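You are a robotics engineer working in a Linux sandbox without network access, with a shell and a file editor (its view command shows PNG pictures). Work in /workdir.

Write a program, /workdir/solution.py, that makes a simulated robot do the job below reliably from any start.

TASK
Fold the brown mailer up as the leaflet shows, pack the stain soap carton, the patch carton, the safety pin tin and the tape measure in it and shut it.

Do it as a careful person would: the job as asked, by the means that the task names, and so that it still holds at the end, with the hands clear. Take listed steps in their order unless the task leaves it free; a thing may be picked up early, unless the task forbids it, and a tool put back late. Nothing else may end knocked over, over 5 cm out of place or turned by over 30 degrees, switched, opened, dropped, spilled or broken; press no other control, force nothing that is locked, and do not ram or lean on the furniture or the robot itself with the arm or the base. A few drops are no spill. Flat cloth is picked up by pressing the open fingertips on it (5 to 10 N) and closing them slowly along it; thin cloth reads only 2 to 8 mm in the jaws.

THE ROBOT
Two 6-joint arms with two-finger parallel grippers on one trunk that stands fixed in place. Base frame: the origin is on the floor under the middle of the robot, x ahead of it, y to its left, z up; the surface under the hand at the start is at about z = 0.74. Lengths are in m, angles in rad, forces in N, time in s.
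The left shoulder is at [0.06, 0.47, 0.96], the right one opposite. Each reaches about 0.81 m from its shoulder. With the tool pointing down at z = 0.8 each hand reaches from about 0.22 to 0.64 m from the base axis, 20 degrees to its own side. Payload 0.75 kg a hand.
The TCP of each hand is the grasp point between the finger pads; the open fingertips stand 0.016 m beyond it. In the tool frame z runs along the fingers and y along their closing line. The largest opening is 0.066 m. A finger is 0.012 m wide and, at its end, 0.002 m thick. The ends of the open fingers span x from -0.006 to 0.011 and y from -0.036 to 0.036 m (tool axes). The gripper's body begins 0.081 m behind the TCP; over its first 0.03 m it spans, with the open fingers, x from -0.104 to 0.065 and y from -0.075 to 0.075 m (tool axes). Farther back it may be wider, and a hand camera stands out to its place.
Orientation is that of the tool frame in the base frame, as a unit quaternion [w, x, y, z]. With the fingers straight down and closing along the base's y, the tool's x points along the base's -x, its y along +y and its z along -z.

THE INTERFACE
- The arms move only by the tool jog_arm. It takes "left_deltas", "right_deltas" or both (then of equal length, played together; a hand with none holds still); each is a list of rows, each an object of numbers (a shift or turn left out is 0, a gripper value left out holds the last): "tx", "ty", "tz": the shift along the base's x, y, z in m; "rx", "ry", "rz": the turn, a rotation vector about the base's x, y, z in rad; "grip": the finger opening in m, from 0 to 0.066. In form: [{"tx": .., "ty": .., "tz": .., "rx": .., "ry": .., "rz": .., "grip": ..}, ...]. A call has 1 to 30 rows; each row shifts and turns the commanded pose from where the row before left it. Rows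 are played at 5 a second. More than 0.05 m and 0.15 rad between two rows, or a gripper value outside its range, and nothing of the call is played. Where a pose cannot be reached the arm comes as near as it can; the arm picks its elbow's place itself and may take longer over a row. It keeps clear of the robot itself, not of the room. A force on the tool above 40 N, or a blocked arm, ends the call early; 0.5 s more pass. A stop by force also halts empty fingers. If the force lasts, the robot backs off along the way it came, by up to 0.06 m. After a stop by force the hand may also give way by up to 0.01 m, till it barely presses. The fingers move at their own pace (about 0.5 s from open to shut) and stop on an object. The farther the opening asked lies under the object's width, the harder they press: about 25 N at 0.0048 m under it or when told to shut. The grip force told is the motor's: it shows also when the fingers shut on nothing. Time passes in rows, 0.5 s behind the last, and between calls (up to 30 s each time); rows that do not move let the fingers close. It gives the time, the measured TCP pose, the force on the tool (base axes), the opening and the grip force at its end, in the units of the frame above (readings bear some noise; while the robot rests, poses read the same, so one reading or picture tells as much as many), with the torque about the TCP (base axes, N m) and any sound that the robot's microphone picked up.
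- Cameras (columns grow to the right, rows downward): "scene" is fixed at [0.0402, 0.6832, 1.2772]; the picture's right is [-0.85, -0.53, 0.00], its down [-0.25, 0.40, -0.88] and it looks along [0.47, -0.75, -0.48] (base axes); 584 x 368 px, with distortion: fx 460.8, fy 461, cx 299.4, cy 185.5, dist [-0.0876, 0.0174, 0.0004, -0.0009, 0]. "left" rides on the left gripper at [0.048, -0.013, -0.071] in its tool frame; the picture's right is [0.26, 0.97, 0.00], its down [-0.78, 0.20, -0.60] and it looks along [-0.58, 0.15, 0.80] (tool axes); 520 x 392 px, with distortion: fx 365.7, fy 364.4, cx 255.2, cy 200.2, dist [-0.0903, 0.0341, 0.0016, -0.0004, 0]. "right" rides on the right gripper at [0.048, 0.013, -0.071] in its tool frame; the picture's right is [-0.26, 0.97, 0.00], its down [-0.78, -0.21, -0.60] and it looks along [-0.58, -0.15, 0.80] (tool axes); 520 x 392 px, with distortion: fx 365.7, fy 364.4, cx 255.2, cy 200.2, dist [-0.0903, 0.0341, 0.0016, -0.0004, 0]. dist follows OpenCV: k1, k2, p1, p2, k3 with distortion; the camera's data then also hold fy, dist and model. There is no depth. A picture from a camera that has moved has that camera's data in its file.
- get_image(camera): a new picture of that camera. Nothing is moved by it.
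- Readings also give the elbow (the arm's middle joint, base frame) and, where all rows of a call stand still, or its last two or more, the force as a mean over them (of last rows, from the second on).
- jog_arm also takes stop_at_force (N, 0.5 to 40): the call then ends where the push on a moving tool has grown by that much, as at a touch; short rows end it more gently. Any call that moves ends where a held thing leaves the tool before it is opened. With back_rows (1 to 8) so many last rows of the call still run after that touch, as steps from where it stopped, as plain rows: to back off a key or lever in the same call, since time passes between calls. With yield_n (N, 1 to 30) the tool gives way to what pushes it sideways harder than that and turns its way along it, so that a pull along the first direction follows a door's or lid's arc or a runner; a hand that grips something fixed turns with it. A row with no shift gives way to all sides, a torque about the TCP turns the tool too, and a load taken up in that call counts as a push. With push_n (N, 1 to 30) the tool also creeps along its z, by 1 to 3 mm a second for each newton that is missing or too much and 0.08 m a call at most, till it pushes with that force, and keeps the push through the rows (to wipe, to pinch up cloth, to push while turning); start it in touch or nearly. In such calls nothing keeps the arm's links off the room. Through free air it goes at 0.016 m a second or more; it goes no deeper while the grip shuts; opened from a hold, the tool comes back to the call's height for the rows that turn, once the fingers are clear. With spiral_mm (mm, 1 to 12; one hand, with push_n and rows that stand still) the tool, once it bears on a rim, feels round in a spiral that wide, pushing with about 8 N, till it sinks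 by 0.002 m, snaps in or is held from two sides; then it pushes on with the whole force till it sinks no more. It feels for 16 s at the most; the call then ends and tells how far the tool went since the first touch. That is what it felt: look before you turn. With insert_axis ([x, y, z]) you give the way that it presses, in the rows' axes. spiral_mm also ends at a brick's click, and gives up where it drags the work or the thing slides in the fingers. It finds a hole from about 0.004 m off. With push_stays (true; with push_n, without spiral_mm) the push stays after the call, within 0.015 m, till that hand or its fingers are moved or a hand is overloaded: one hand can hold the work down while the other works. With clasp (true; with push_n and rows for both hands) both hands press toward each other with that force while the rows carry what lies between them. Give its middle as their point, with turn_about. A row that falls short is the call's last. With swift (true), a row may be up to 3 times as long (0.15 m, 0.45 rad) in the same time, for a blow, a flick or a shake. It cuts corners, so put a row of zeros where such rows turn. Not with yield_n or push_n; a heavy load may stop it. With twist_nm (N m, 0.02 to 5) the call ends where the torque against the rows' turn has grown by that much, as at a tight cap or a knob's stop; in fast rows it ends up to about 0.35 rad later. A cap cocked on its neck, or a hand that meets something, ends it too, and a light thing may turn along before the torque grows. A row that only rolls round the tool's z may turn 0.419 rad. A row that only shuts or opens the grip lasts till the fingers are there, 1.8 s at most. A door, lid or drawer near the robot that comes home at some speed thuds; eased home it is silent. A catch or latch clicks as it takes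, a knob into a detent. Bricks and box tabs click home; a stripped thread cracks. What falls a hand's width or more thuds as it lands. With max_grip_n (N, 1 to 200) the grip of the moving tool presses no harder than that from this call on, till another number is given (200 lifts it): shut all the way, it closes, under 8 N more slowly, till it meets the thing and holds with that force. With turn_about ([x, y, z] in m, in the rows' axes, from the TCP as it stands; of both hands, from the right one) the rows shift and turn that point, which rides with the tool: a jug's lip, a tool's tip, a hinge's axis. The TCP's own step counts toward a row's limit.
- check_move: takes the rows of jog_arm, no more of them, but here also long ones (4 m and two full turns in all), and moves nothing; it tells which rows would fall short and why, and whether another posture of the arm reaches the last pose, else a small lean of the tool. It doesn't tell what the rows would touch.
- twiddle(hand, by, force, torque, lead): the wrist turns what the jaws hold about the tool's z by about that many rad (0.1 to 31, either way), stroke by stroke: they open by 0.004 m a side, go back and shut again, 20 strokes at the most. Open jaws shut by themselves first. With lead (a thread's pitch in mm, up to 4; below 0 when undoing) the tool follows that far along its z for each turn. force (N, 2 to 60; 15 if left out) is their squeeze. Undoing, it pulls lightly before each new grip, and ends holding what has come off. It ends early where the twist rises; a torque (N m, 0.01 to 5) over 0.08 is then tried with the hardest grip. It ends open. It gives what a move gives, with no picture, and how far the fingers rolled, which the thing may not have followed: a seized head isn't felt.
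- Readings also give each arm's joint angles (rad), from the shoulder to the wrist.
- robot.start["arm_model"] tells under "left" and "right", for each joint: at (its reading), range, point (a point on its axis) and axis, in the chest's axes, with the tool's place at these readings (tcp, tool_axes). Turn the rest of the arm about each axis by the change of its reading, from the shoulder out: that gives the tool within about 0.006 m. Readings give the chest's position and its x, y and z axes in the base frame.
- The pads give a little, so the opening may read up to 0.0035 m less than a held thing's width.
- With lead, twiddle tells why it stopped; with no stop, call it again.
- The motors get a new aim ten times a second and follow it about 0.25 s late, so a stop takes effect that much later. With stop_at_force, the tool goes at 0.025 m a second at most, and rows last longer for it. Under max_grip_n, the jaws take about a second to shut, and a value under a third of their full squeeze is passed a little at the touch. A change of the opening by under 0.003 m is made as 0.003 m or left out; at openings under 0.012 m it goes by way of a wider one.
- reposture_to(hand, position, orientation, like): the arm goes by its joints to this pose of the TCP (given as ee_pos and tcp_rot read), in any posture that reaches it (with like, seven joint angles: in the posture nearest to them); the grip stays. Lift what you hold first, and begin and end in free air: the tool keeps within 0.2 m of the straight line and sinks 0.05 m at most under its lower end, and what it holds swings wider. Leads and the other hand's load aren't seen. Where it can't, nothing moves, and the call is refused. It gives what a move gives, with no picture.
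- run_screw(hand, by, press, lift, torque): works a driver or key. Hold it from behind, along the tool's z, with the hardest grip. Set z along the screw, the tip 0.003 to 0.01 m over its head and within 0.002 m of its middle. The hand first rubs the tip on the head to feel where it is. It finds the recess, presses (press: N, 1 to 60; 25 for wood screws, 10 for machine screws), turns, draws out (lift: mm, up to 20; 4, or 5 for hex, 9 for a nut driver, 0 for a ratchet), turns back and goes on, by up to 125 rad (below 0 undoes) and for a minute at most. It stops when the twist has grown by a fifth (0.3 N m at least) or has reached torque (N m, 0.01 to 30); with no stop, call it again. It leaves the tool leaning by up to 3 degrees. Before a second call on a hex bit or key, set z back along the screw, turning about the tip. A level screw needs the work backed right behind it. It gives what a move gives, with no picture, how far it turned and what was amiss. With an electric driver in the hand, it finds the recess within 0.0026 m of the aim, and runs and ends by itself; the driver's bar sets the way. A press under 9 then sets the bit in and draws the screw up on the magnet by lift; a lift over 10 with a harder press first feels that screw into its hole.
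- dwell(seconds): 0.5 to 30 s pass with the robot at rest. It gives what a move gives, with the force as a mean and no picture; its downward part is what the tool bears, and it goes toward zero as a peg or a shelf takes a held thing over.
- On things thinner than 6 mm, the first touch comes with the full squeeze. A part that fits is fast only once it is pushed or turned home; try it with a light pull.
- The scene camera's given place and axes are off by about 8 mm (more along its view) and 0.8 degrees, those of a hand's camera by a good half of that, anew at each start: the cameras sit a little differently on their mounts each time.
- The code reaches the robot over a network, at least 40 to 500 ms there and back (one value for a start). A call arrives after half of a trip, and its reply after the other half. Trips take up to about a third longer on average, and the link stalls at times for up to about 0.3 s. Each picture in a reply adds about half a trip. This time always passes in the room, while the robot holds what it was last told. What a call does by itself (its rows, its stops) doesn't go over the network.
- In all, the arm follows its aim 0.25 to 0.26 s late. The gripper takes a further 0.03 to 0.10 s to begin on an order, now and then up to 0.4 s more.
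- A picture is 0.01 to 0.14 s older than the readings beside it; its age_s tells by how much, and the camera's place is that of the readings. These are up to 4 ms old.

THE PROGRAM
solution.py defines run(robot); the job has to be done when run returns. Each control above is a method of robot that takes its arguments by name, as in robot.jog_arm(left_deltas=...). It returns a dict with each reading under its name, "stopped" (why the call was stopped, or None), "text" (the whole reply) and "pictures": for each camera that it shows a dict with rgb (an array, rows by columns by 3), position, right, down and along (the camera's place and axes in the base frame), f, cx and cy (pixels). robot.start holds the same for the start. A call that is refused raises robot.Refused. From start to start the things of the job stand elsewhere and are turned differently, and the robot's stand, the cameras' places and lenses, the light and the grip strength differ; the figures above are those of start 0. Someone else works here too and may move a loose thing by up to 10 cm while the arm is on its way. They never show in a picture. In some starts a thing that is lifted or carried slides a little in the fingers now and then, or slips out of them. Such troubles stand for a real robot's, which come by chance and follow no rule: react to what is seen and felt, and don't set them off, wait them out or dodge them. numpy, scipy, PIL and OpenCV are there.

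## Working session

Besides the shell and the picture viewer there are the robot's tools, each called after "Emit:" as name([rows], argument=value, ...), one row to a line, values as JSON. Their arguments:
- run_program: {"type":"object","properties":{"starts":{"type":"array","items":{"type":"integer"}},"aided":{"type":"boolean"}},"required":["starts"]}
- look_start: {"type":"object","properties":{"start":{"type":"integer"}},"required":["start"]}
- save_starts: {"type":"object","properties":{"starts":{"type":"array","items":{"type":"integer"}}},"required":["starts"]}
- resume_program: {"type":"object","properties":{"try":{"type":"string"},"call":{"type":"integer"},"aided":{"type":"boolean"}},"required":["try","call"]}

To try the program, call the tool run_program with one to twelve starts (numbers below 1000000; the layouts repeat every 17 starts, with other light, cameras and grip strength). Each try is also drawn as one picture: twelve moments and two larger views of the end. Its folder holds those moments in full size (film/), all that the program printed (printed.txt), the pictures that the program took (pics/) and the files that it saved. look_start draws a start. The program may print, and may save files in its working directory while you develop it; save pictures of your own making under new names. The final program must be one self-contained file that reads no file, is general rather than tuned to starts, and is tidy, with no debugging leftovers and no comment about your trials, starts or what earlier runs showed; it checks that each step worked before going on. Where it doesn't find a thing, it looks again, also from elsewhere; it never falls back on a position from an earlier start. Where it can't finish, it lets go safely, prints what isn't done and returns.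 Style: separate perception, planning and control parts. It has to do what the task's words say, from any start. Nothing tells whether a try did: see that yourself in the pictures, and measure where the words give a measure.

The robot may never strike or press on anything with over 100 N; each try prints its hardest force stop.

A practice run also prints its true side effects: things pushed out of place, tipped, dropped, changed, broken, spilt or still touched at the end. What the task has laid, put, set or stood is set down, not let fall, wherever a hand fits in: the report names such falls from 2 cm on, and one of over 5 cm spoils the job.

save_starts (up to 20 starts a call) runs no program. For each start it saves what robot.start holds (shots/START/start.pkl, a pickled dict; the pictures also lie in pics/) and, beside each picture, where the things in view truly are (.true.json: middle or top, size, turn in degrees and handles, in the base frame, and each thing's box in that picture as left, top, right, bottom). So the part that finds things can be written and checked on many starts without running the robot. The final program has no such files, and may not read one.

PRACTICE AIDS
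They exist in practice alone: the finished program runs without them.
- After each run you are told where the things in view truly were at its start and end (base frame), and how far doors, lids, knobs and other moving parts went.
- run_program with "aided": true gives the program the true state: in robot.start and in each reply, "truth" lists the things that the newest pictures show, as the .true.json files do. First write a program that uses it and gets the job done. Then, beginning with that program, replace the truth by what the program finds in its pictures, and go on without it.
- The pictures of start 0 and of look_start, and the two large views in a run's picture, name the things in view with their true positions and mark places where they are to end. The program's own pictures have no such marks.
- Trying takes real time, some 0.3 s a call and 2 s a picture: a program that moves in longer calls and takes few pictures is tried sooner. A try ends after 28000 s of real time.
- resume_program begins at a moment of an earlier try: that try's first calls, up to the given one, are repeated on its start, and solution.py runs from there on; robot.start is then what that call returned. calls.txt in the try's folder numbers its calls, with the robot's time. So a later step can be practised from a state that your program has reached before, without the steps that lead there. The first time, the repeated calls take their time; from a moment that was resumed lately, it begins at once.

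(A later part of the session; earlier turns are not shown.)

View /tmp/m0.png

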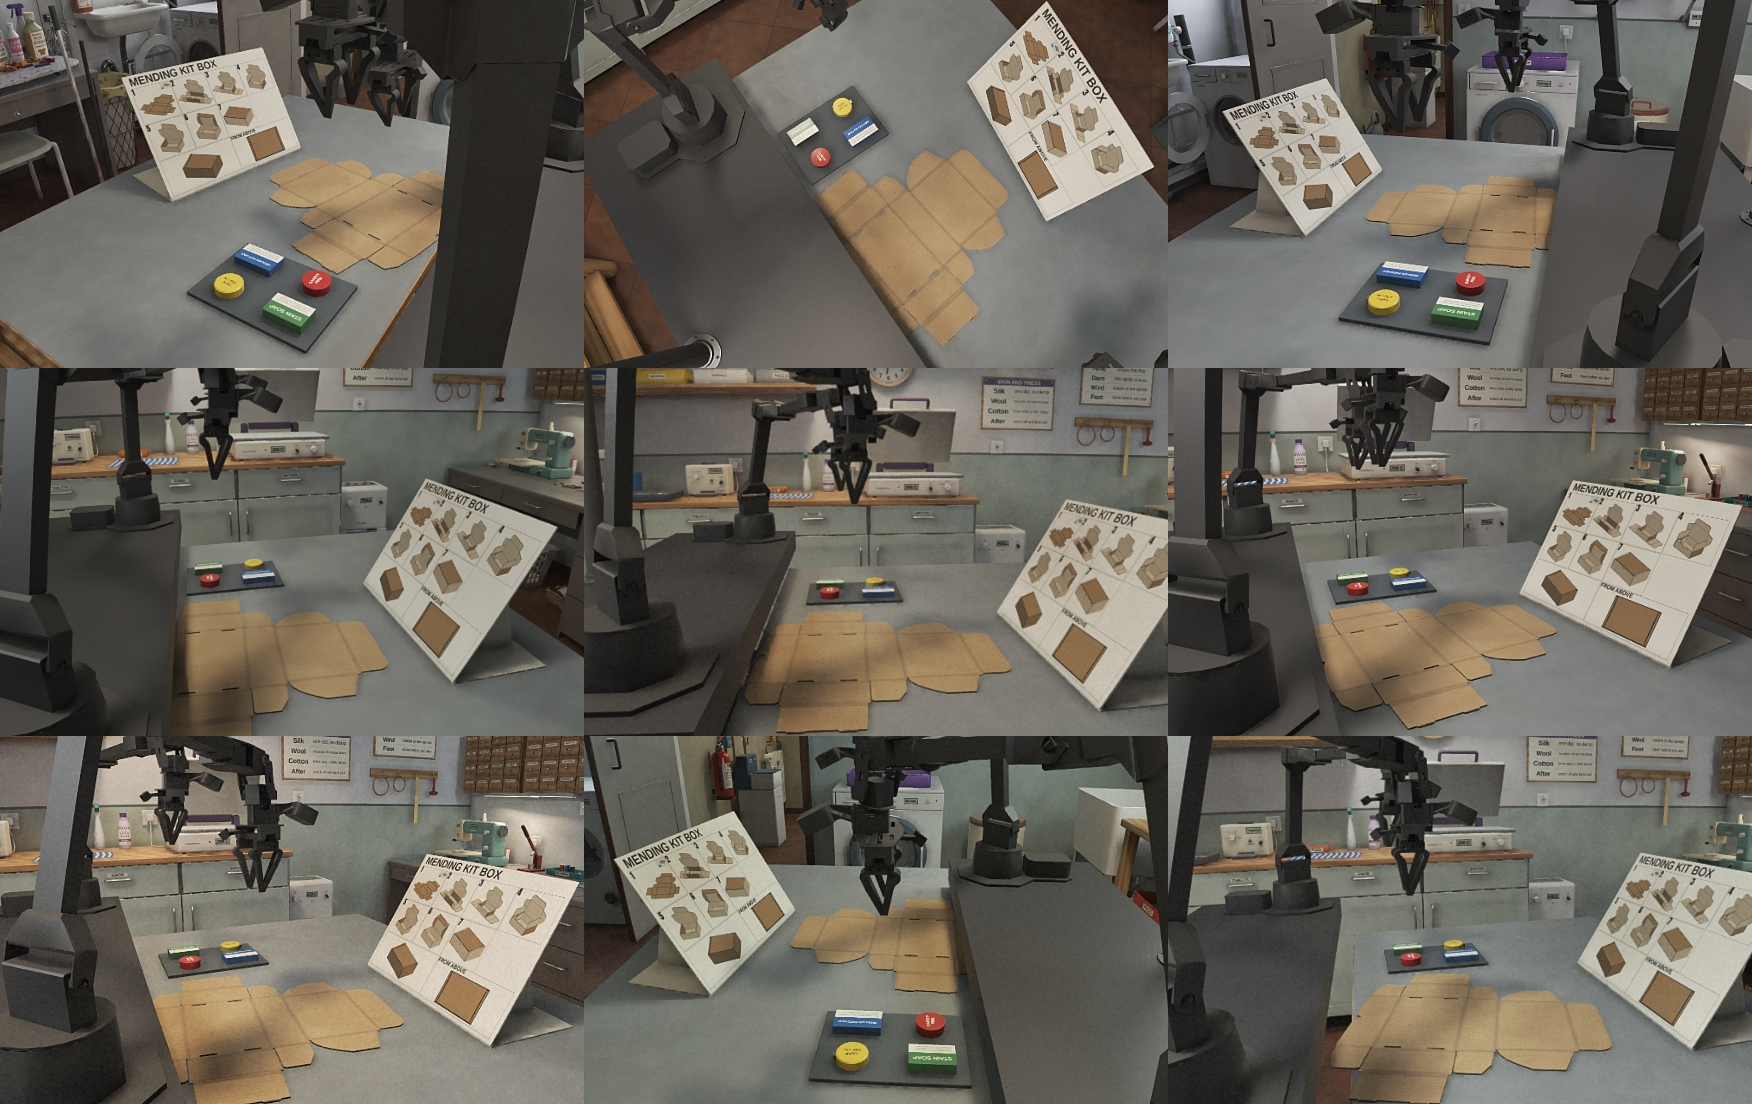

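View /tmp/leaf.png

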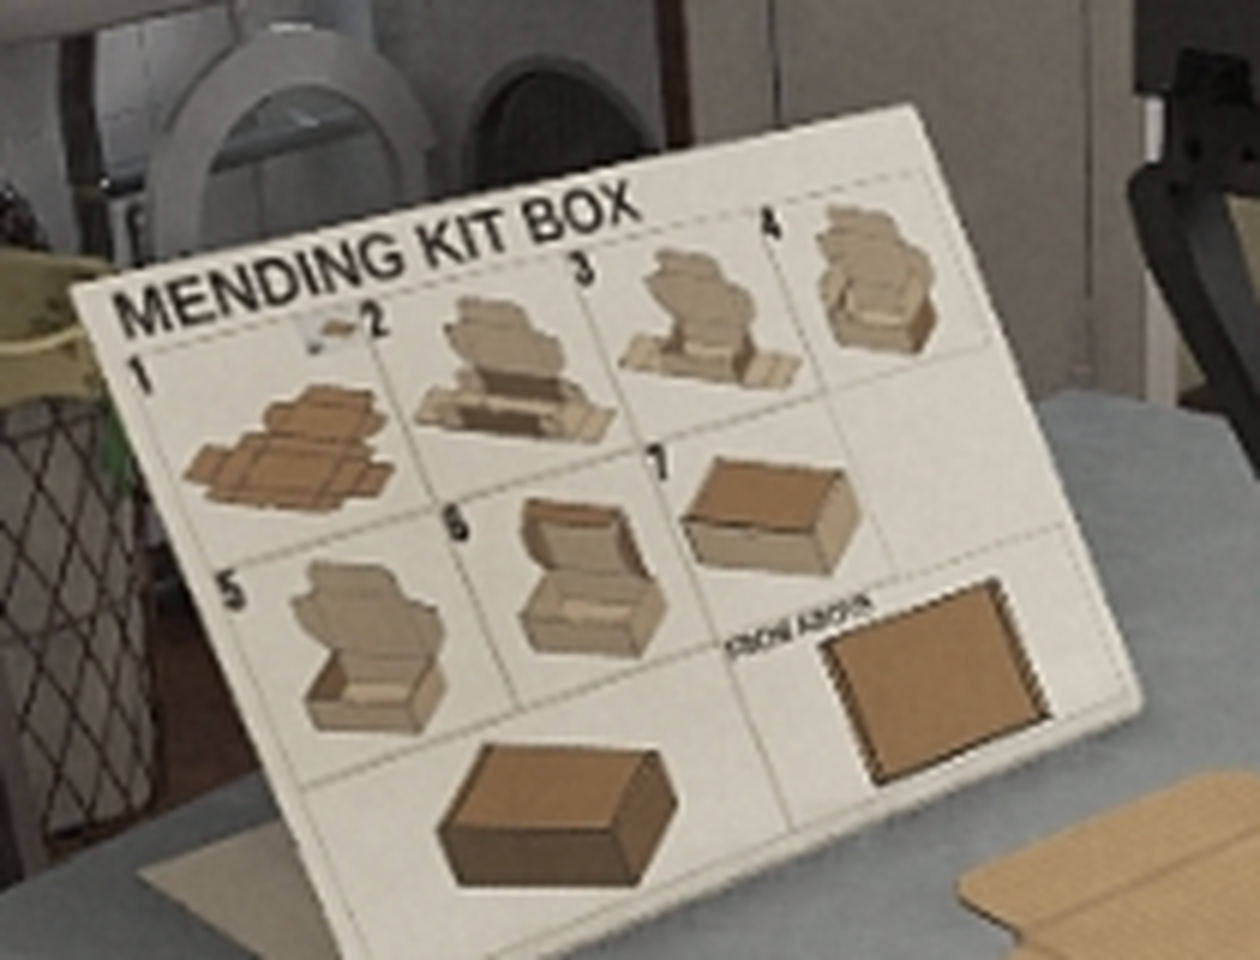

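View /tmp/m1.png

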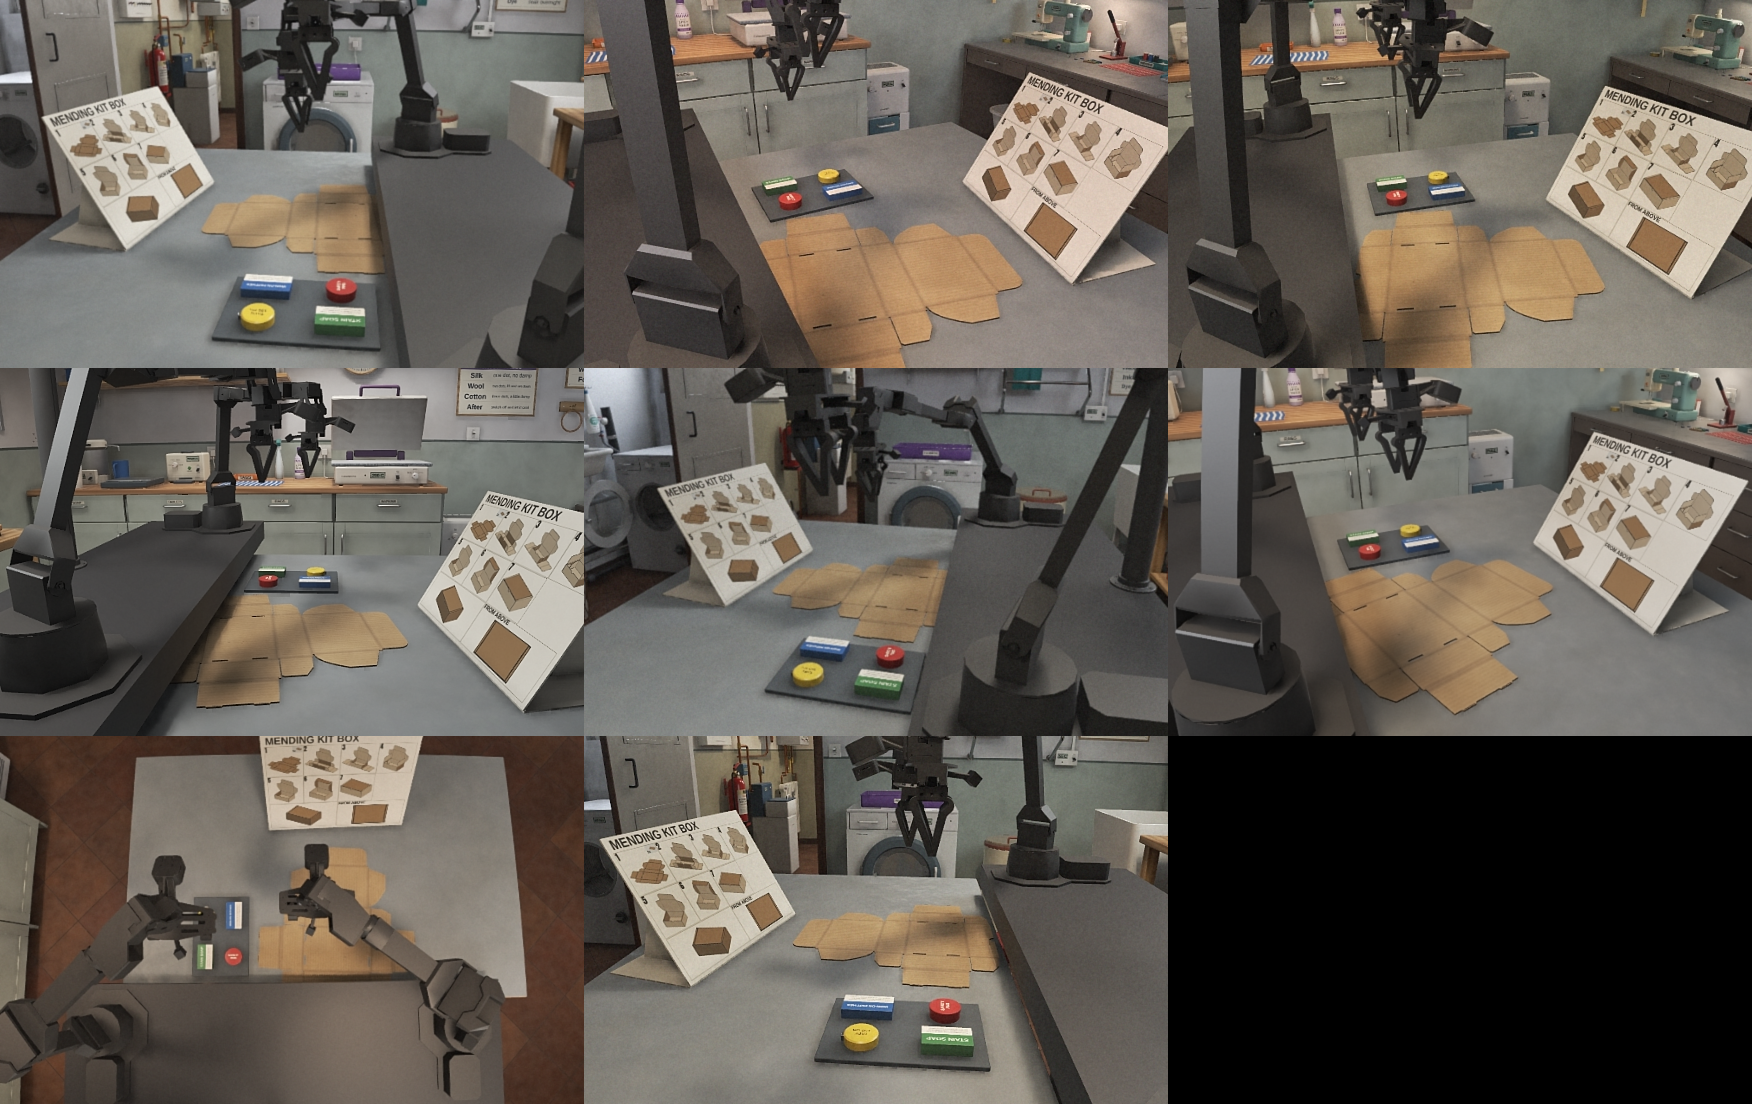

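```bash
cd /workdir; python3 -c "
import json,glob,pickle
import numpy as np
for s in [13,1]:
    th={}
    for c in ['scene','left','right']:
        d=json.load(open(f'shots/{s}/pics/000_{c}.true.json'))
        for t in d['things']: th[t['name']]=t
    print('---',s)
    for n,t in th.items():
        t.pop('box',None); print(t)
for s in range(17):
    d=pickle.load(open(f'shots/{s}/start.pkl','rb'))
    print(s,d['left_ee_pos'],d['right_ee_pos'],d['chest position'],d['pictures']['scene']['position'],d['pictures']['scene']['f'],d['pictures']['left']['f'],d['pictures']['left']['rgb'].shape, d['arm_model']['left']['point'][1])
"; python3 -c "
import numpy, scipy, cv2, PIL; print(numpy.__version__, scipy.__version__, cv2.__version__)
try:
    import mujoco; print(mujoco.__version__)
except Exception as e: print(e)
try:
    import matplotlib; print(matplotlib.__version__)
except Exception as e: print(e)
"; which gcc g++ cc clang
```

```text
--- 13
{'name': 'brown mailer', 'centre': [0.285, -0.07, 0.741], 'size': [0.206, 0.133, 0.003], 'yaw': -90.0, 'tilt': 0, 'foot_top_z': [0.74, 0.743]}
{'name': 'stain soap carton', 'centre': [0.253, 0.332, 0.757], 'size': [0.072, 0.044, 0.019], 'yaw': 0.0, 'tilt': 0, 'foot_top_z': [0.748, 0.767]}
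{'name': 'brown mailer inside', 'top': [0.289, -0.07, 0.743], 'size': [0.162, 0.106], 'yaw': -90.0}
{'name': 'patch carton', 'centre': [0.375, 0.248, 0.756], 'size': [0.08, 0.046, 0.017], 'yaw': 0.0, 'tilt': 0, 'foot_top_z': [0.748, 0.765]}
{'name': 'safety pin tin', 'centre': [0.253, 0.248, 0.757], 'size': [0.05, 0.05, 0.018], 'yaw': -90.0, 'tilt': 0, 'foot_top_z': [0.748, 0.766]}
{'name': 'tape measure', 'centre': [0.377, 0.332, 0.756], 'size': [0.054, 0.05, 0.017], 'yaw': 0.0, 'tilt': 0, 'foot_top_z': [0.748, 0.765]}
{'name': 'brown mailer back wall', 'centre': [0.383, -0.07, 0.741], 'moves': 'turns', 'axis': [0.0, -1.0, 0.0], 'pivot': [0.351, -0.07, 0.741], 'now': -0.0, 'shut_open': [90.0, 0.0]}
{'name': 'brown mailer left back ear', 'centre': [0.382, 0.06, 0.741], 'handles': [[0.378, 0.084, 0.741]], 'moves': 'turns', 'axis': [1.0, 0.0, 0.0], 'pivot': [0.384, 0.03, 0.741], 'now': 0.0, 'shut_open': [90.0, 0.0]}
{'name': 'brown mailer left outer wall', 'centre': [0.285, 0.065, 0.741], 'moves': 'turns', 'axis': [1.0, 0.0, 0.0], 'pivot': [0.285, 0.033, 0.741], 'now': 0.0, 'shut_open': [90.0, 0.0]}
{'name': 'brown mailer left wall top', 'centre': [0.285, 0.1, 0.741], 'moves': 'turns', 'axis': [1.0, 0.0, 0.0], 'pivot': [0.285, 0.096, 0.741], 'now': 0.0, 'shut_open': [90.0, 0.0]}
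{'name': 'brown mailer lid', 'centre': [0.479, -0.07, 0.741], 'moves': 'turns', 'axis': [0.0, -1.0, 0.0], 'pivot': [0.414, -0.07, 0.741], 'now': 0.0, 'shut_open': [90.0, 0.0]}
{'name': 'brown mailer left lid wing', 'centre': [0.481, 0.045, 0.741], 'handles': [[0.495, 0.068, 0.741]], 'moves': 'turns', 'axis': [1.0, 0.0, 0.0], 'pivot': [0.478, 0.022, 0.741], 'now': 0.0, 'shut_open': [90.0, 0.0]}
{'name': 'brown mailer left inner wall', 'centre': [0.285, 0.134, 0.741], 'handles': [[0.285, 0.157, 0.741]], 'moves': 'turns', 'axis': [1.0, 0.0, 0.0], 'pivot': [0.285, 0.103, 0.741], 'now': 0.0, 'shut_open': [90.0, 0.0]}
{'name': 'brown mailer front wall', 'centre': [0.187, -0.07, 0.741], 'moves': 'turns', 'axis': [0.0, 1.0, 0.0], 'pivot': [0.218, -0.07, 0.741], 'now': 0.0, 'shut_open': [90.0, 0.0]}
{'name': 'brown mailer left front ear', 'centre': [0.188, 0.06, 0.741], 'handles': [[0.192, 0.084, 0.741]], 'moves': 'turns', 'axis': [1.0, 0.0, 0.0], 'pivot': [0.186, 0.03, 0.741], 'now': -0.0, 'shut_open': [90.0, 0.0]}
{'name': 'brown mailer right back ear', 'centre': [0.382, -0.2, 0.741], 'handles': [[0.378, -0.224, 0.741]], 'moves': 'turns', 'axis': [-1.0, 0.0, 0.0], 'pivot': [0.384, -0.17, 0.741], 'now': 0.0, 'shut_open': [90.0, 0.0]}
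--- 1
{'name': 'brown mailer', 'centre': [0.269, -0.055, 0.741], 'size': [0.206, 0.133, 0.003], 'yaw': -84.0, 'tilt': 0, 'foot_top_z': [0.74, 0.743]}
{'name': 'stain soap carton', 'centre': [0.253, 0.332, 0.757], 'size': [0.072, 0.044, 0.019], 'yaw': 0.0, 'tilt': 0, 'foot_top_z': [0.748, 0.767]}
{'name': 'brown mailer inside', 'top': [0.273, -0.055, 0.743], 'size': [0.162, 0.106], 'yaw': -84.0}
{'name': 'patch carton', 'centre': [0.375, 0.248, 0.756], 'size': [0.08, 0.046, 0.017], 'yaw': 0.0, 'tilt': 0, 'foot_top_z': [0.748, 0.765]}
{'name': 'safety pin tin', 'centre': [0.253, 0.248, 0.757], 'size': [0.05, 0.05, 0.018], 'yaw': -90.0, 'tilt': 0, 'foot_top_z': [0.748, 0.766]}
{'name': 'tape measure', 'centre': [0.377, 0.332, 0.756], 'size': [0.054, 0.05, 0.017], 'yaw': 0.0, 'tilt': 0, 'foot_top_z': [0.748, 0.765]}
{'name': 'goods board', 'centre': [0.315, 0.29, 0.744], 'size': [0.17, 0.24, 0.008], 'yaw': -90.0, 'tilt': 0, 'foot_top_z': [0.74, 0.748]}
{'name': 'brown mailer right inner wall', 'centre': [0.292, -0.258, 0.741], 'handles': [[0.295, -0.281, 0.741]], 'moves': 'turns', 'axis': [-0.99, -0.11, 0.0], 'pivot': [0.289, -0.227, 0.741], 'now': 0.0, 'shut_open': [90.0, 0.0]}
{'name': 'brown mailer right wall top', 'centre': [0.288, -0.224, 0.741], 'moves': 'turns', 'axis': [-0.99, -0.11, 0.0], 'pivot': [0.288, -0.221, 0.741], 'now': 0.0, 'shut_open': [90.0, 0.0]}
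{'name': 'brown mailer right back ear', 'centre': [0.38, -0.173, 0.741], 'handles': [[0.379, -0.198, 0.741]], 'moves': 'turns', 'axis': [-0.99, -0.11, 0.0], 'pivot': [0.379, -0.144, 0.741], 'now': 0.0, 'shut_open': [90.0, 0.0]}
{'name': 'brown mailer right outer wall', 'centre': [0.284, -0.189, 0.741], 'moves': 'turns', 'axis': [-0.99, -0.11, 0.0], 'pivot': [0.281, -0.158, 0.741], 'now': 0.0, 'shut_open': [90.0, 0.0]}
{'name': 'brown mailer left inner wall', 'centre': [0.246, 0.148, 0.741], 'handles': [[0.244, 0.171, 0.741]], 'moves': 'turns', 'axis': [0.99, 0.11, 0.0], 'pivot': [0.25, 0.117, 0.741], 'now': 0.0, 'shut_open': [90.0, 0.0]}
{'name': 'brown mailer right lid wing', 'centre': [0.477, -0.148, 0.741], 'handles': [[0.494, -0.169, 0.741]], 'moves': 'turns', 'axis': [-0.99, -0.11, 0.0], 'pivot': [0.471, -0.125, 0.741], 'now': 0.0, 'shut_open': [90.0, 0.0]}
{'name': 'brown mailer left lid wing', 'centre': [0.451, 0.081, 0.741], 'handles': [[0.463, 0.105, 0.741]], 'moves': 'turns', 'axis': [0.99, 0.11, 0.0], 'pivot': [0.451, 0.058, 0.741], 'now': 0.0, 'shut_open': [90.0, 0.0]}
{'name': 'brown mailer left back ear', 'centre': [0.351, 0.085, 0.741], 'handles': [[0.344, 0.109, 0.741]], 'moves': 'turns', 'axis': [0.99, 0.11, 0.0], 'pivot': [0.356, 0.055, 0.741], 'now': 0.0, 'shut_open': [90.0, 0.0]}
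0 [0.3077, 0.1755, 1.0974] [0.3375, -0.1015, 0.9878] [0.0001, 0.0, 0.9599] [0.0402 0.6832 1.2772] 460.8 365.7 (392, 520, 3) [0.06, 0.47, 0.0]
1 [0.4134, 0.4039, 1.0468] [0.3946, -0.4695, 1.034] [0.0001, -0.0001, 0.9601] [ 0.1896 -0.1223  1.8343] 444.1 365.7 (392, 520, 3) [0.06, 0.47, 0.0]
2 [0.3612, 0.3037, 1.0676] [0.2794, -0.0714, 1.0566] [-0.0001, 0.0001, 0.9598] [0.1421 0.8504 1.1975] 470.0 365.7 (392, 520, 3) [0.06, 0.47, 0.0]
3 [0.302, 0.1861, 1.1065] [0.2725, -0.0964, 1.0747] [0.0001, 0.0001, 0.9599] [ 0.2345 -0.865   1.1897] 432.7 365.7 (392, 520, 3) [0.06, 0.47, 0.0]
4 [0.3384, 0.0998, 1.0349] [0.3576, -0.216, 1.0351] [-0.0001, -0.0, 0.96] [ 0.3215 -0.9962  1.0877] 453.9 365.7 (392, 520, 3) [0.06, 0.47, 0.0]
5 [0.3236, 0.1442, 1.0498] [0.3121, -0.1659, 1.0763] [-0.0001, -0.0, 0.9601] [ 0.1492 -0.9505  1.1152] 470.0 365.7 (392, 520, 3) [0.06, 0.47, 0.0]
6 [0.2761, 0.0874, 1.0537] [0.3798, -0.1726, 0.9889] [0.0, 0.0001, 0.9601] [ 0.1282 -0.9455  1.12  ] 470.0 365.7 (392, 520, 3) [0.06, 0.47, 0.0]
7 [0.3373, 0.1038, 0.9887] [0.3656, -0.203, 1.0423] [-0.0001, 0.0002, 0.9599] [0.2936 0.7383 1.2325] 462.7 365.7 (392, 520, 3) [0.06, 0.47, 0.0]
8 [0.3199, 0.1516, 1.0408] [0.3281, -0.1295, 0.9893] [0.0, -0.0001, 0.9601] [ 0.254  -0.8869  1.1108] 455.3 365.7 (392, 520, 3) [0.06, 0.47, 0.0]
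9 [0.2921, 0.2007, 1.0973] [0.3431, -0.077, 0.9874] [-0.0, -0.0001, 0.96] [0.2535 0.8202 1.173 ] 470.0 365.7 (392, 520, 3) [0.06, 0.47, 0.0]
10 [0.3344, 0.1149, 0.9889] [0.296, -0.1945, 1.1191] [0.0, 0.0001, 0.9599] [ 0.0714 -0.8595  1.2458] 470.0 365.7 (392, 520, 3) [0.06, 0.47, 0.0]
11 [0.3164, 0.1596, 1.0899] [0.3193, -0.1523, 1.0502] [0.0001, -0.0, 0.9598] [ 0.17   -0.8783  1.2495] 457.4 365.7 (392, 520, 3) [0.06, 0.47, 0.0]
12 [0.3588, 0.2143, 1.0385] [0.2816, -0.0655, 1.0511] [-0.0, 0.0, 0.96] [ 0.4148 -0.9336  1.1142] 440.5 365.7 (392, 520, 3) [0.06, 0.47, 0.0]
13 [0.3044, 0.3934, 1.0962] [0.3505, -0.0175, 0.9969] [-0.0001, 0.0001, 0.9601] [0.1147 0.903  1.1779] 445.3 365.7 (392, 520, 3) [0.06, 0.47, 0.0]
14 [0.3183, 0.154, 1.0262] [0.3308, -0.1225, 1.0116] [0.0003, -0.0, 0.96] [ 0.1415 -0.8773  1.2227] 470.0 365.7 (392, 520, 3) [0.06, 0.47, 0.0]
15 [0.3034, 0.1831, 1.116] [0.343, -0.08, 1.033] [-0.0001, 0.0001, 0.96] [ 0.2127 -0.0264  1.8318] 362.7 365.7 (392, 520, 3) [0.06, 0.47, 0.0]
16 [0.3326, 0.1193, 1.0302] [0.378, -0.1754, 0.9889] [0.0002, -0.0001, 0.9601] [0.3481 0.7641 1.1429] 470.0 365.7 (392, 520, 3) [0.06, 0.47, 0.0]
2.3.5 1.16.1 4.12.0
3.10.0
No module named 'matplotlib'which: no gcc in (/usr/local/sbin:/usr/local/bin:/usr/sbin:/usr/bin:/sbin:/bin)
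which: no g++ in (/usr/local/sbin:/usr/local/bin:/usr/sbin:/usr/bin:/sbin:/bin)
which: no cc in (/usr/local/sbin:/usr/local/bin:/usr/sbin:/usr/bin:/sbin:/bin)
which: no clang in (/usr/local/sbin:/usr/local/bin:/usr/sbin:/usr/bin:/sbin:/bin)
```

```bash
mkdir -p /workdir/dev && cd /workdir && cat > dev/proj0.py <<'EOF'
import pickle, json, numpy as np, cv2
def project(cam,P):
    P=np.atleast_2d(P)-cam['position']
    R=np.array([cam['right'],cam['down'],cam['along']])
    q=P@R.T
    x,y=q[:,0]/q[:,2],q[:,1]/q[:,2]
    k1,k2,p1,p2,k3=cam['dist']; r2=x*x+y*y
    d=1+k1*r2+k2*r2*r2
    xd=x*d+2*p1*x*y+p2*(r2+2*x*x); yd=y*d+p1*(r2+2*y*y)+2*p2*x*y
    return np.c_[cam['f']*xd+cam['cx'],cam['fy']*yd+cam['cy']]
if __name__=='__main__':
  for s in range(17):
    d=pickle.load(open(f'shots/{s}/start.pkl','rb'))
    for c in ['scene','left','right']:
        t=json.load(open(f'shots/{s}/pics/000_{c}.true.json'))
        out=[]
        for th in t['things']:
            if th['name'] in('safety pin tin','tape measure','patch carton','brown mailer right lid wing','brown mailer left lid wing') and 'box' in th:
                b=th['box']; p=project(d['pictures'][c],np.array(th['centre']))[0]
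                out.append((th['name'][-8:],np.round(np.array([(b[0]+b[2])/2,(b[1]+b[3])/2])-p).astype(int).tolist()))
        print(s,c,out)
EOF
python3 dev/proj0.py | head -36
python3 -c "
from PIL import Image
o=Image.new('RGB',(520*3,392*2))
for i,s in enumerate([1,7,13]):
    o.paste(Image.open(f'shots/{s}/pics/000_left.png'),(i*520,0)); o.paste(Image.open(f'shots/{s}/pics/000_right.png'),(i*520,392))
o.save('/tmp/m.png')"
```

```text
0 scene [('h carton', [5, 3]), (' pin tin', [7, 4]), (' measure', [6, 3])]
0 left [('h carton', [-4, -22]), (' pin tin', [-2, -21]), (' measure', [-3, -19])]
0 right []
1 scene [('h carton', [3, -4]), (' pin tin', [2, -4]), (' measure', [3, -3]), ('lid wing', [0, -6]), ('lid wing', [6, 0])]
1 left []
1 right []
2 scene [('h carton', [5, 3]), (' pin tin', [6, 3]), (' measure', [6, 3]), ('lid wing', [8, 3])]
2 left [('h carton', [-10, -11]), (' measure', [-8, -17])]
2 right [('h carton', [-29, -24]), ('lid wing', [-11, -15])]
3 scene [('h carton', [-4, 5]), (' pin tin', [-4, 4]), (' measure', [-3, 5]), ('lid wing', [-5, 3])]
3 left [('h carton', [-11, -19]), (' measure', [-9, -22]), ('lid wing', [-4, -13])]
3 right [('h carton', [3, -3]), ('lid wing', [18, 0])]
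4 scene [('h carton', [0, 6]), (' pin tin', [0, 6]), (' measure', [0, 5])]
4 left [('h carton', [15, -26]), (' measure', [17, -26])]
4 right []
5 scene [('h carton', [4, 0]), (' pin tin', [5, -1]), (' measure', [4, -1])]
5 left [('h carton', [-8, 7]), (' pin tin', [-11, 35]), (' measure', [-10, 7])]
5 right [('h carton', [-16, 5])]
6 scene [('h carton', [0, 3]), (' pin tin', [0, 4]), (' measure', [-1, 3]), ('lid wing', [-1, 2])]
6 left [('h carton', [-1, 6]), (' pin tin', [-2, 6]), (' measure', [0, 6])]
6 right [('lid wing', [10, -17])]
7 scene [('h carton', [0, 5]), (' pin tin', [0, 5]), (' measure', [0, 5]), ('lid wing', [4, 3])]
7 left [('h carton', [18, 11]), (' measure', [15, 15]), ('lid wing', [56, 15])]
7 right [('lid wing', [6, 3])]
8 scene [('h carton', [3, 0]), (' pin tin', [3, 2]), (' measure', [2, 0])]
8 left [('h carton', [7, 15]), (' pin tin', [11, 21]), (' measure', [5, 19])]
8 right []
9 scene [('h carton', [3, 2]), (' pin tin', [5, 2]), (' measure', [3, 2]), ('lid wing', [8, 1])]
9 left [('h carton', [-2, -3]), (' measure', [-2, -1]), ('lid wing', [-3, -14])]
9 right [('h carton', [-47, 34]), ('lid wing', [-5, 4])]
10 scene [('h carton', [3, 0]), (' pin tin', [2, 0]), (' measure', [2, -1]), ('lid wing', [6, 1])]
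10 left [('h carton', [20, -10]), (' measure', [19, -12])]
10 right [('h carton', [-5, -15]), ('lid wing', [3, 3])]
11 scene [('h carton', [4, -1]), (' pin tin', [3, -1]), (' measure', [3, -1])]
11 left [('h carton', [3, -18]), (' measure', [1, -12])]
11 right [('h carton', [-20, 7])]
```

View /tmp/m.png

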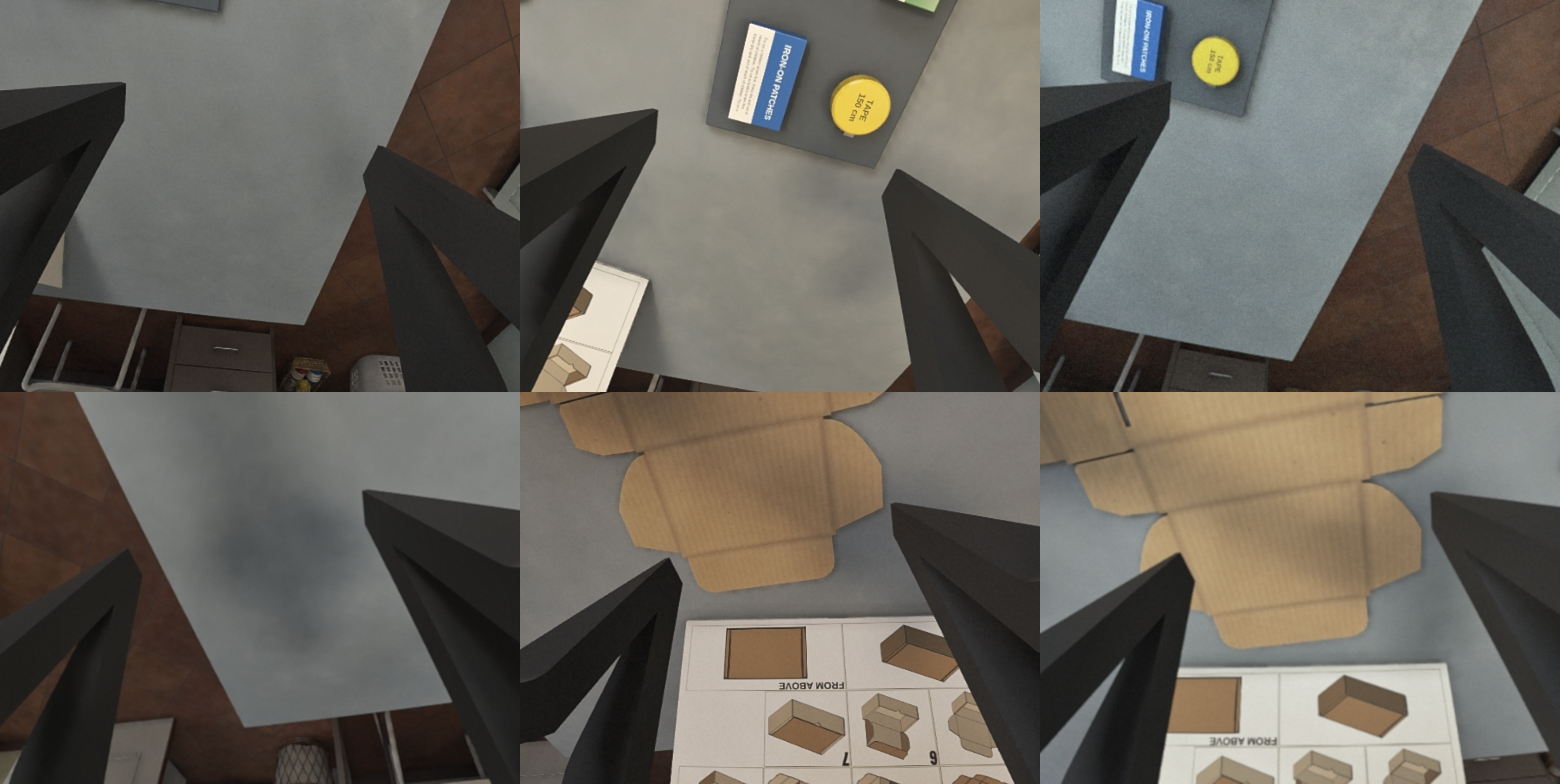

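```bash
cd /workdir && cat > dev/kin.py <<'EOF'
import numpy as np, pickle
from scipy.spatial.transform import Rotation as Rot
def rv(v): return Rot.from_rotvec(v).as_matrix()
def qmat(q): return Rot.from_quat([q[1],q[2],q[3],q[0]]).as_matrix()
def matq(R):
    q=Rot.from_matrix(R).as_quat(); return [q[3],q[0],q[1],q[2]]
def logR(R): return Rot.from_matrix(R).as_rotvec()
def fk_model(m,q):
    R=np.eye(3); t=np.zeros(3); pts=[]; axs=[]
    for i in range(7):
        a=np.array(m['axis'][i]); p=np.array(m['point'][i])
        pts.append(R@p+t); axs.append(R@a)
        if i==2: continue
        Ri=rv(a/np.linalg.norm(a)*(q[i]-m['at'][i]))
        t=t+R@(p-Ri@p); R=R@Ri
    return R@np.array(m['tcp'])+t, R@np.array(m['tool_axes']).T, pts, axs
if __name__=='__main__':
    np.set_printoptions(precision=4,suppress=True)
    for s in (0,5):
      d=pickle.load(open(f'/workdir/shots/{s}/start.pkl','rb'))
      for h in ('left','right'):
        p,R,pts,axs=fk_model(d['arm_model'][h],[0,0,0,np.pi/2,0,0,0])
        print(h,p); print(R); print(np.c_[pts,axs])
EOF
python3 dev/kin.py
```

```text
left [0.6192 0.47   0.3002]
[[ 0.0008 -0.      1.    ]
 [-0.0008  1.      0.    ]
 [-1.     -0.0008  0.0008]]
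[[ 0.06    0.47   -0.0481  0.      0.     -1.    ]
 [ 0.06    0.47    0.      0.0001  1.      0.    ]
 [ 0.06    0.47    0.      0.      0.      0.    ]
 [ 0.1196  0.47    0.3     0.0001  1.     -0.    ]
 [ 0.3196  0.47    0.3    -1.     -0.      0.    ]
 [ 0.4195  0.47    0.3    -0.      1.      0.    ]
 [ 0.5242  0.47    0.3001 -1.     -0.      0.    ]]
right [ 0.6193 -0.47    0.3001]
[[ 0.0008 -0.      1.    ]
 [ 0.0008  1.     -0.    ]
 [-1.      0.0009  0.0009]]
[[ 0.06   -0.47   -0.048   0.      0.      1.    ]
 [ 0.06   -0.47   -0.     -0.0001  1.      0.    ]
 [ 0.06   -0.47    0.      0.      0.      0.    ]
 [ 0.1195 -0.47    0.3    -0.0001  1.     -0.    ]
 [ 0.3196 -0.47    0.3     1.      0.0001  0.    ]
 [ 0.4195 -0.47    0.3     0.      1.      0.    ]
 [ 0.5243 -0.47    0.3     1.      0.      0.0001]]
left [0.6193 0.4701 0.3001]
[[ 0.0008  0.      1.    ]
 [-0.0009  1.      0.    ]
 [-1.     -0.0009  0.0008]]
[[ 0.06    0.47   -0.0481  0.      0.     -1.    ]
 [ 0.06    0.47    0.     -0.      1.      0.    ]
 [ 0.06    0.47    0.      0.      0.      0.    ]
 [ 0.1196  0.47    0.3    -0.      1.     -0.    ]
 [ 0.3196  0.47    0.3    -1.     -0.0001 -0.    ]
 [ 0.4195  0.47    0.3    -0.      1.     -0.0001]
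 [ 0.5243  0.47    0.3    -1.     -0.      0.    ]]
right [ 0.6193 -0.4699  0.3001]
[[ 0.0008  0.0001  1.    ]
 [ 0.0007  1.     -0.    ]
 [-1.      0.0008  0.0008]]
[[ 0.06   -0.47   -0.0481  0.      0.      1.    ]
 [ 0.06   -0.47    0.     -0.      1.      0.    ]
 [ 0.06   -0.47    0.      0.      0.      0.    ]
 [ 0.1195 -0.47    0.3    -0.      1.      0.    ]
 [ 0.3196 -0.4699  0.3     1.      0.0001 -0.0001]
 [ 0.4195 -0.47    0.3    -0.      1.     -0.0001]
 [ 0.5242 -0.47    0.2999  1.      0.      0.    ]]
```

```bash
cd /workdir && cat > dev/lib.py <<'EOF'
import numpy as np, pickle, cv2
from scipy.spatial.transform import Rotation as Rot
np.set_printoptions(precision=4,suppress=True,linewidth=160)
def rv(v): return Rot.from_rotvec(v).as_matrix()
def qmat(q): return Rot.from_quat([q[1],q[2],q[3],q[0]]).as_matrix()
def matq(R):
    q=Rot.from_matrix(R).as_quat(); return [float(q[3]),float(q[0]),float(q[1]),float(q[2])]
def logR(R): return Rot.from_matrix(R).as_rotvec()
def Rx(a): return rv([a,0,0])
def Ry(a): return rv([0,a,0])
def Rz(a): return rv([0,0,a])
def unit(v): v=np.asarray(v,float); return v/np.linalg.norm(v)
D=np.pi/180
SG={'left':-1,'right':1}
L1=np.hypot(0.05955,0.3); A0=np.arctan2(0.05955,0.3); L2=0.3; L3=0.1997
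R0=np.array([[0,0,1.],[0,1,0],[-1,0,0]])
DOWN=np.diag([-1.,1,-1])
LIM=np.array([[-3.054,3.054],[-1.815,1.2217],[0.035,3.106],[-3.054,3.054],[-1.8326,2.199],[-3.054,3.054]])
def shoulder(h): return np.array([0.06,-0.47*SG[h],0.96])
def fk(h,q,full=False):
    s=SG[h]; R1=Rz(s*q[0]); R2=R1@Ry(q[1]); e=shoulder(h)+R2@[0.05955,0,0.3]
    R3=R2@Ry(q[2]-np.pi/2); w=e+R3@[0.3,0,0]; R4=R3@Rx(s*q[3]); R5=R4@Ry(q[4]); R6=R5@Rx(s*q[5])
    p=w+R6@[L3,0,0]
    if full:
        ax=np.array([[0,0,s],R1[:,1],R1[:,1],s*R3[:,0],R4[:,1],s*R5[:,0]]); pt=np.array([shoulder(h),shoulder(h),e,w,w,w])
        return p,R6@R0,ax,pt
    return p,R6@R0
def jac(h,q):
    p,R,ax,pt=fk(h,q,True)
    return np.vstack([np.cross(ax,p-pt).T,ax.T])
def ik(h,p,R):
    s=SG[h]; w=np.asarray(p)-L3*R[:,2]-shoulder(h); psi=np.arctan2(w[1],w[0]); r=np.hypot(w[0],w[1]); d=np.linalg.norm(w)
    c=(d*d-L1*L1-L2*L2)/(2*L1*L2)
    if abs(c)>1: return None
    b=np.arccos(c); th=np.arctan2(r,w[2])-np.arctan2(L2*np.sin(b),L1+L2*np.cos(b))
    q1=th-A0; q2=b+A0
    M=(Rz(psi)@Ry(q1+q2-np.pi/2)).T@R@R0.T
    q4=np.arccos(np.clip(M[0,0],-1,1)); q3=np.arctan2(M[1,0],-M[2,0]); q5=np.arctan2(M[0,1],M[0,2])
    return np.array([s*psi,q1,q2,s*q3,q4,s*q5])
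def margin(q): return -1 if q is None else float(min((q-LIM[:,0]).min(),(LIM[:,1]-q).min()))
def frame(z,y):
    z=unit(z); y=unit(np.asarray(y,float)-np.dot(y,z)*z); return np.c_[np.cross(y,z),y,z]
def framex(z,x):
    z=unit(z); x=unit(np.asarray(x,float)-np.dot(x,z)*z); return np.c_[x,np.cross(z,x),z]
def project(cam,P,R=None,t=None):
    R=np.array([cam['right'],cam['down'],cam['along']]) if R is None else R
    t=cam['position'] if t is None else t
    q=(np.atleast_2d(P)-t)@R.T
    x,y=q[:,0]/q[:,2],q[:,1]/q[:,2]
    k1,k2,p1,p2,k3=cam['dist']; r2=x*x+y*y
    d=1+k1*r2+k2*r2*r2
    xd=x*d+2*p1*x*y+p2*(r2+2*x*x); yd=y*d+p1*(r2+2*y*y)+2*p2*x*y
    return np.c_[cam['f']*xd+cam['cx'],cam['fy']*yd+cam['cy']]
def q6(r,h): q=r[h+'_joint angles']; return np.array([q[0],q[1],q[3],q[4],q[5],q[6]])
class Bot:
    def __init__(s,robot):
        s.r=robot; s.last=robot.start; s.log=[('start',robot.start)]
        s.cmd={h:s.pose(h) for h in SG}
    def pose(s,h): return np.array(s.last[h+'_ee_pos']),qmat(s.last[h+'_tcp_rot'])
    def rec(s,tag,r):
        s.log.append((tag,r))
        if 'left_ee_pos' in r: s.last=r
        return r
    def save(s,name='log.pkl'): pickle.dump(s.log,open(name,'wb'))
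    def pic(s,c,tag='pic'): return s.rec(tag,s.r.get_image(camera=c))
    def rows(s,h,way,lin,ang,n=None):
        p,R=s.cmd[h]; out=[]
        for w in way:
            P,Q=np.asarray(w[0],float),w[1]; v=logR(Q@R.T)
            k=n or max(1,int(np.ceil(max(np.linalg.norm(P-p)/lin,np.linalg.norm(v)/ang)-1e-9)))
            for i in range(k):
                d=(P-p)/k; row=dict(tx=d[0],ty=d[1],tz=d[2],rx=v[0]/k,ry=v[1]/k,rz=v[2]/k)
                row={a:float(b) for a,b in row.items()}
                if len(w)>2 and w[2] is not None: row['grip']=float(w[2])
                out.append(row)
            p,R=P,Q
        s.cmd[h]=(p,R); return out
    def go(s,lin=0.04,ang=0.14,tag='go',rest=0,n=None,opt={},**ways):
        rows={h:s.rows(h,w,lin,ang,n) for h,w in ways.items()}
        m=max(len(r) for r in rows.values())+rest
        for h in rows: rows[h]+=[{'tx':0.0}]*(m-len(rows[h]))
        for i in range(0,m,30):
            r=s.rec(tag,s.r.jog_arm(**{h+'_deltas':v[i:i+30] for h,v in rows.items()},**opt))
            if r['stopped']: print('STOP',tag,r['stopped']); break
        return r
    def show(s,h,tag=''):
        p,R=s.pose(h); print(tag,h,'p',p,'err mm',np.round((p-s.cmd[h][0])*1e3,1),'deg',np.round(logR(R@s.cmd[h][1].T)/D,1),'F',s.last[h+'_wrist_force'],'op',s.last[h+'_opening'])
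EOF
cat > solution.py <<'EOF'
import sys; sys.path.insert(0,'/workdir/dev')
from lib import *
def run(robot):
    b=Bot(robot)
    h='right'
    r=b.go(right=[((0.33,-0.17,1.0),DOWN)],rest=1); b.show(h); print(r['text']); print(r.keys(), r['pictures'].keys())
    for i in range(3):
        b.go(right=[(b.cmd[h][0],DOWN)]); b.show(h,'zero')
    r=b.pic('right'); print(r.keys(), r['text'])
    poses=[((0.30,-0.17,1.0),Ry(0.5)@DOWN),((0.33,-0.17,0.92),Ry(0.5)@DOWN),((0.42,-0.2,0.95),Ry(0.4)@DOWN),((0.36,-0.30,0.98),Rz(0.9)@DOWN),((0.33,-0.32,0.95),Rz(1.5)@DOWN),
       ((0.33,-0.25,0.9),Rz(1.5)@Ry(0.3)@DOWN),((0.40,-0.2,1.0),Rz(2.6)@DOWN),((0.40,-0.2,0.95),Rz(1.2)@DOWN),((0.5,-0.25,0.98),Ry(-0.3)@DOWN),((0.55,-0.3,0.95),Ry(-0.4)@DOWN),((0.55,-0.2,0.95),Ry(-0.4)@DOWN)]
    for p,R in poses:
        print(ik(h,p,R))
        b.go(right=[(p,R)],rest=1); b.show(h); print(q6(b.last,h)); b.pic(h)
    b.save()
EOF
python3 -c "
import sys; sys.path.insert(0,'dev')
from lib import *
d=pickle.load(open('shots/0/start.pkl','rb'))
for h in SG:
    q=q6(d,h); p,R=fk(h,q); print(p,d[h+'_ee_pos'],logR(R@qmat(d[h+'_tcp_rot']).T), ik(h,p,R)-q)
"
```

```text
[0.3076 0.1759 1.0968] [0.3077, 0.1755, 1.0974] [ 0.0024  0.0018 -0.002 ] [ 0.  0. -0. -0.  0.  0.]
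[ 0.3376 -0.1016  0.9883] [0.3375, -0.1015, 0.9878] [ 0.0001 -0.0005 -0.001 ] [ 0. -0.  0.  0. -0.  0.]
```

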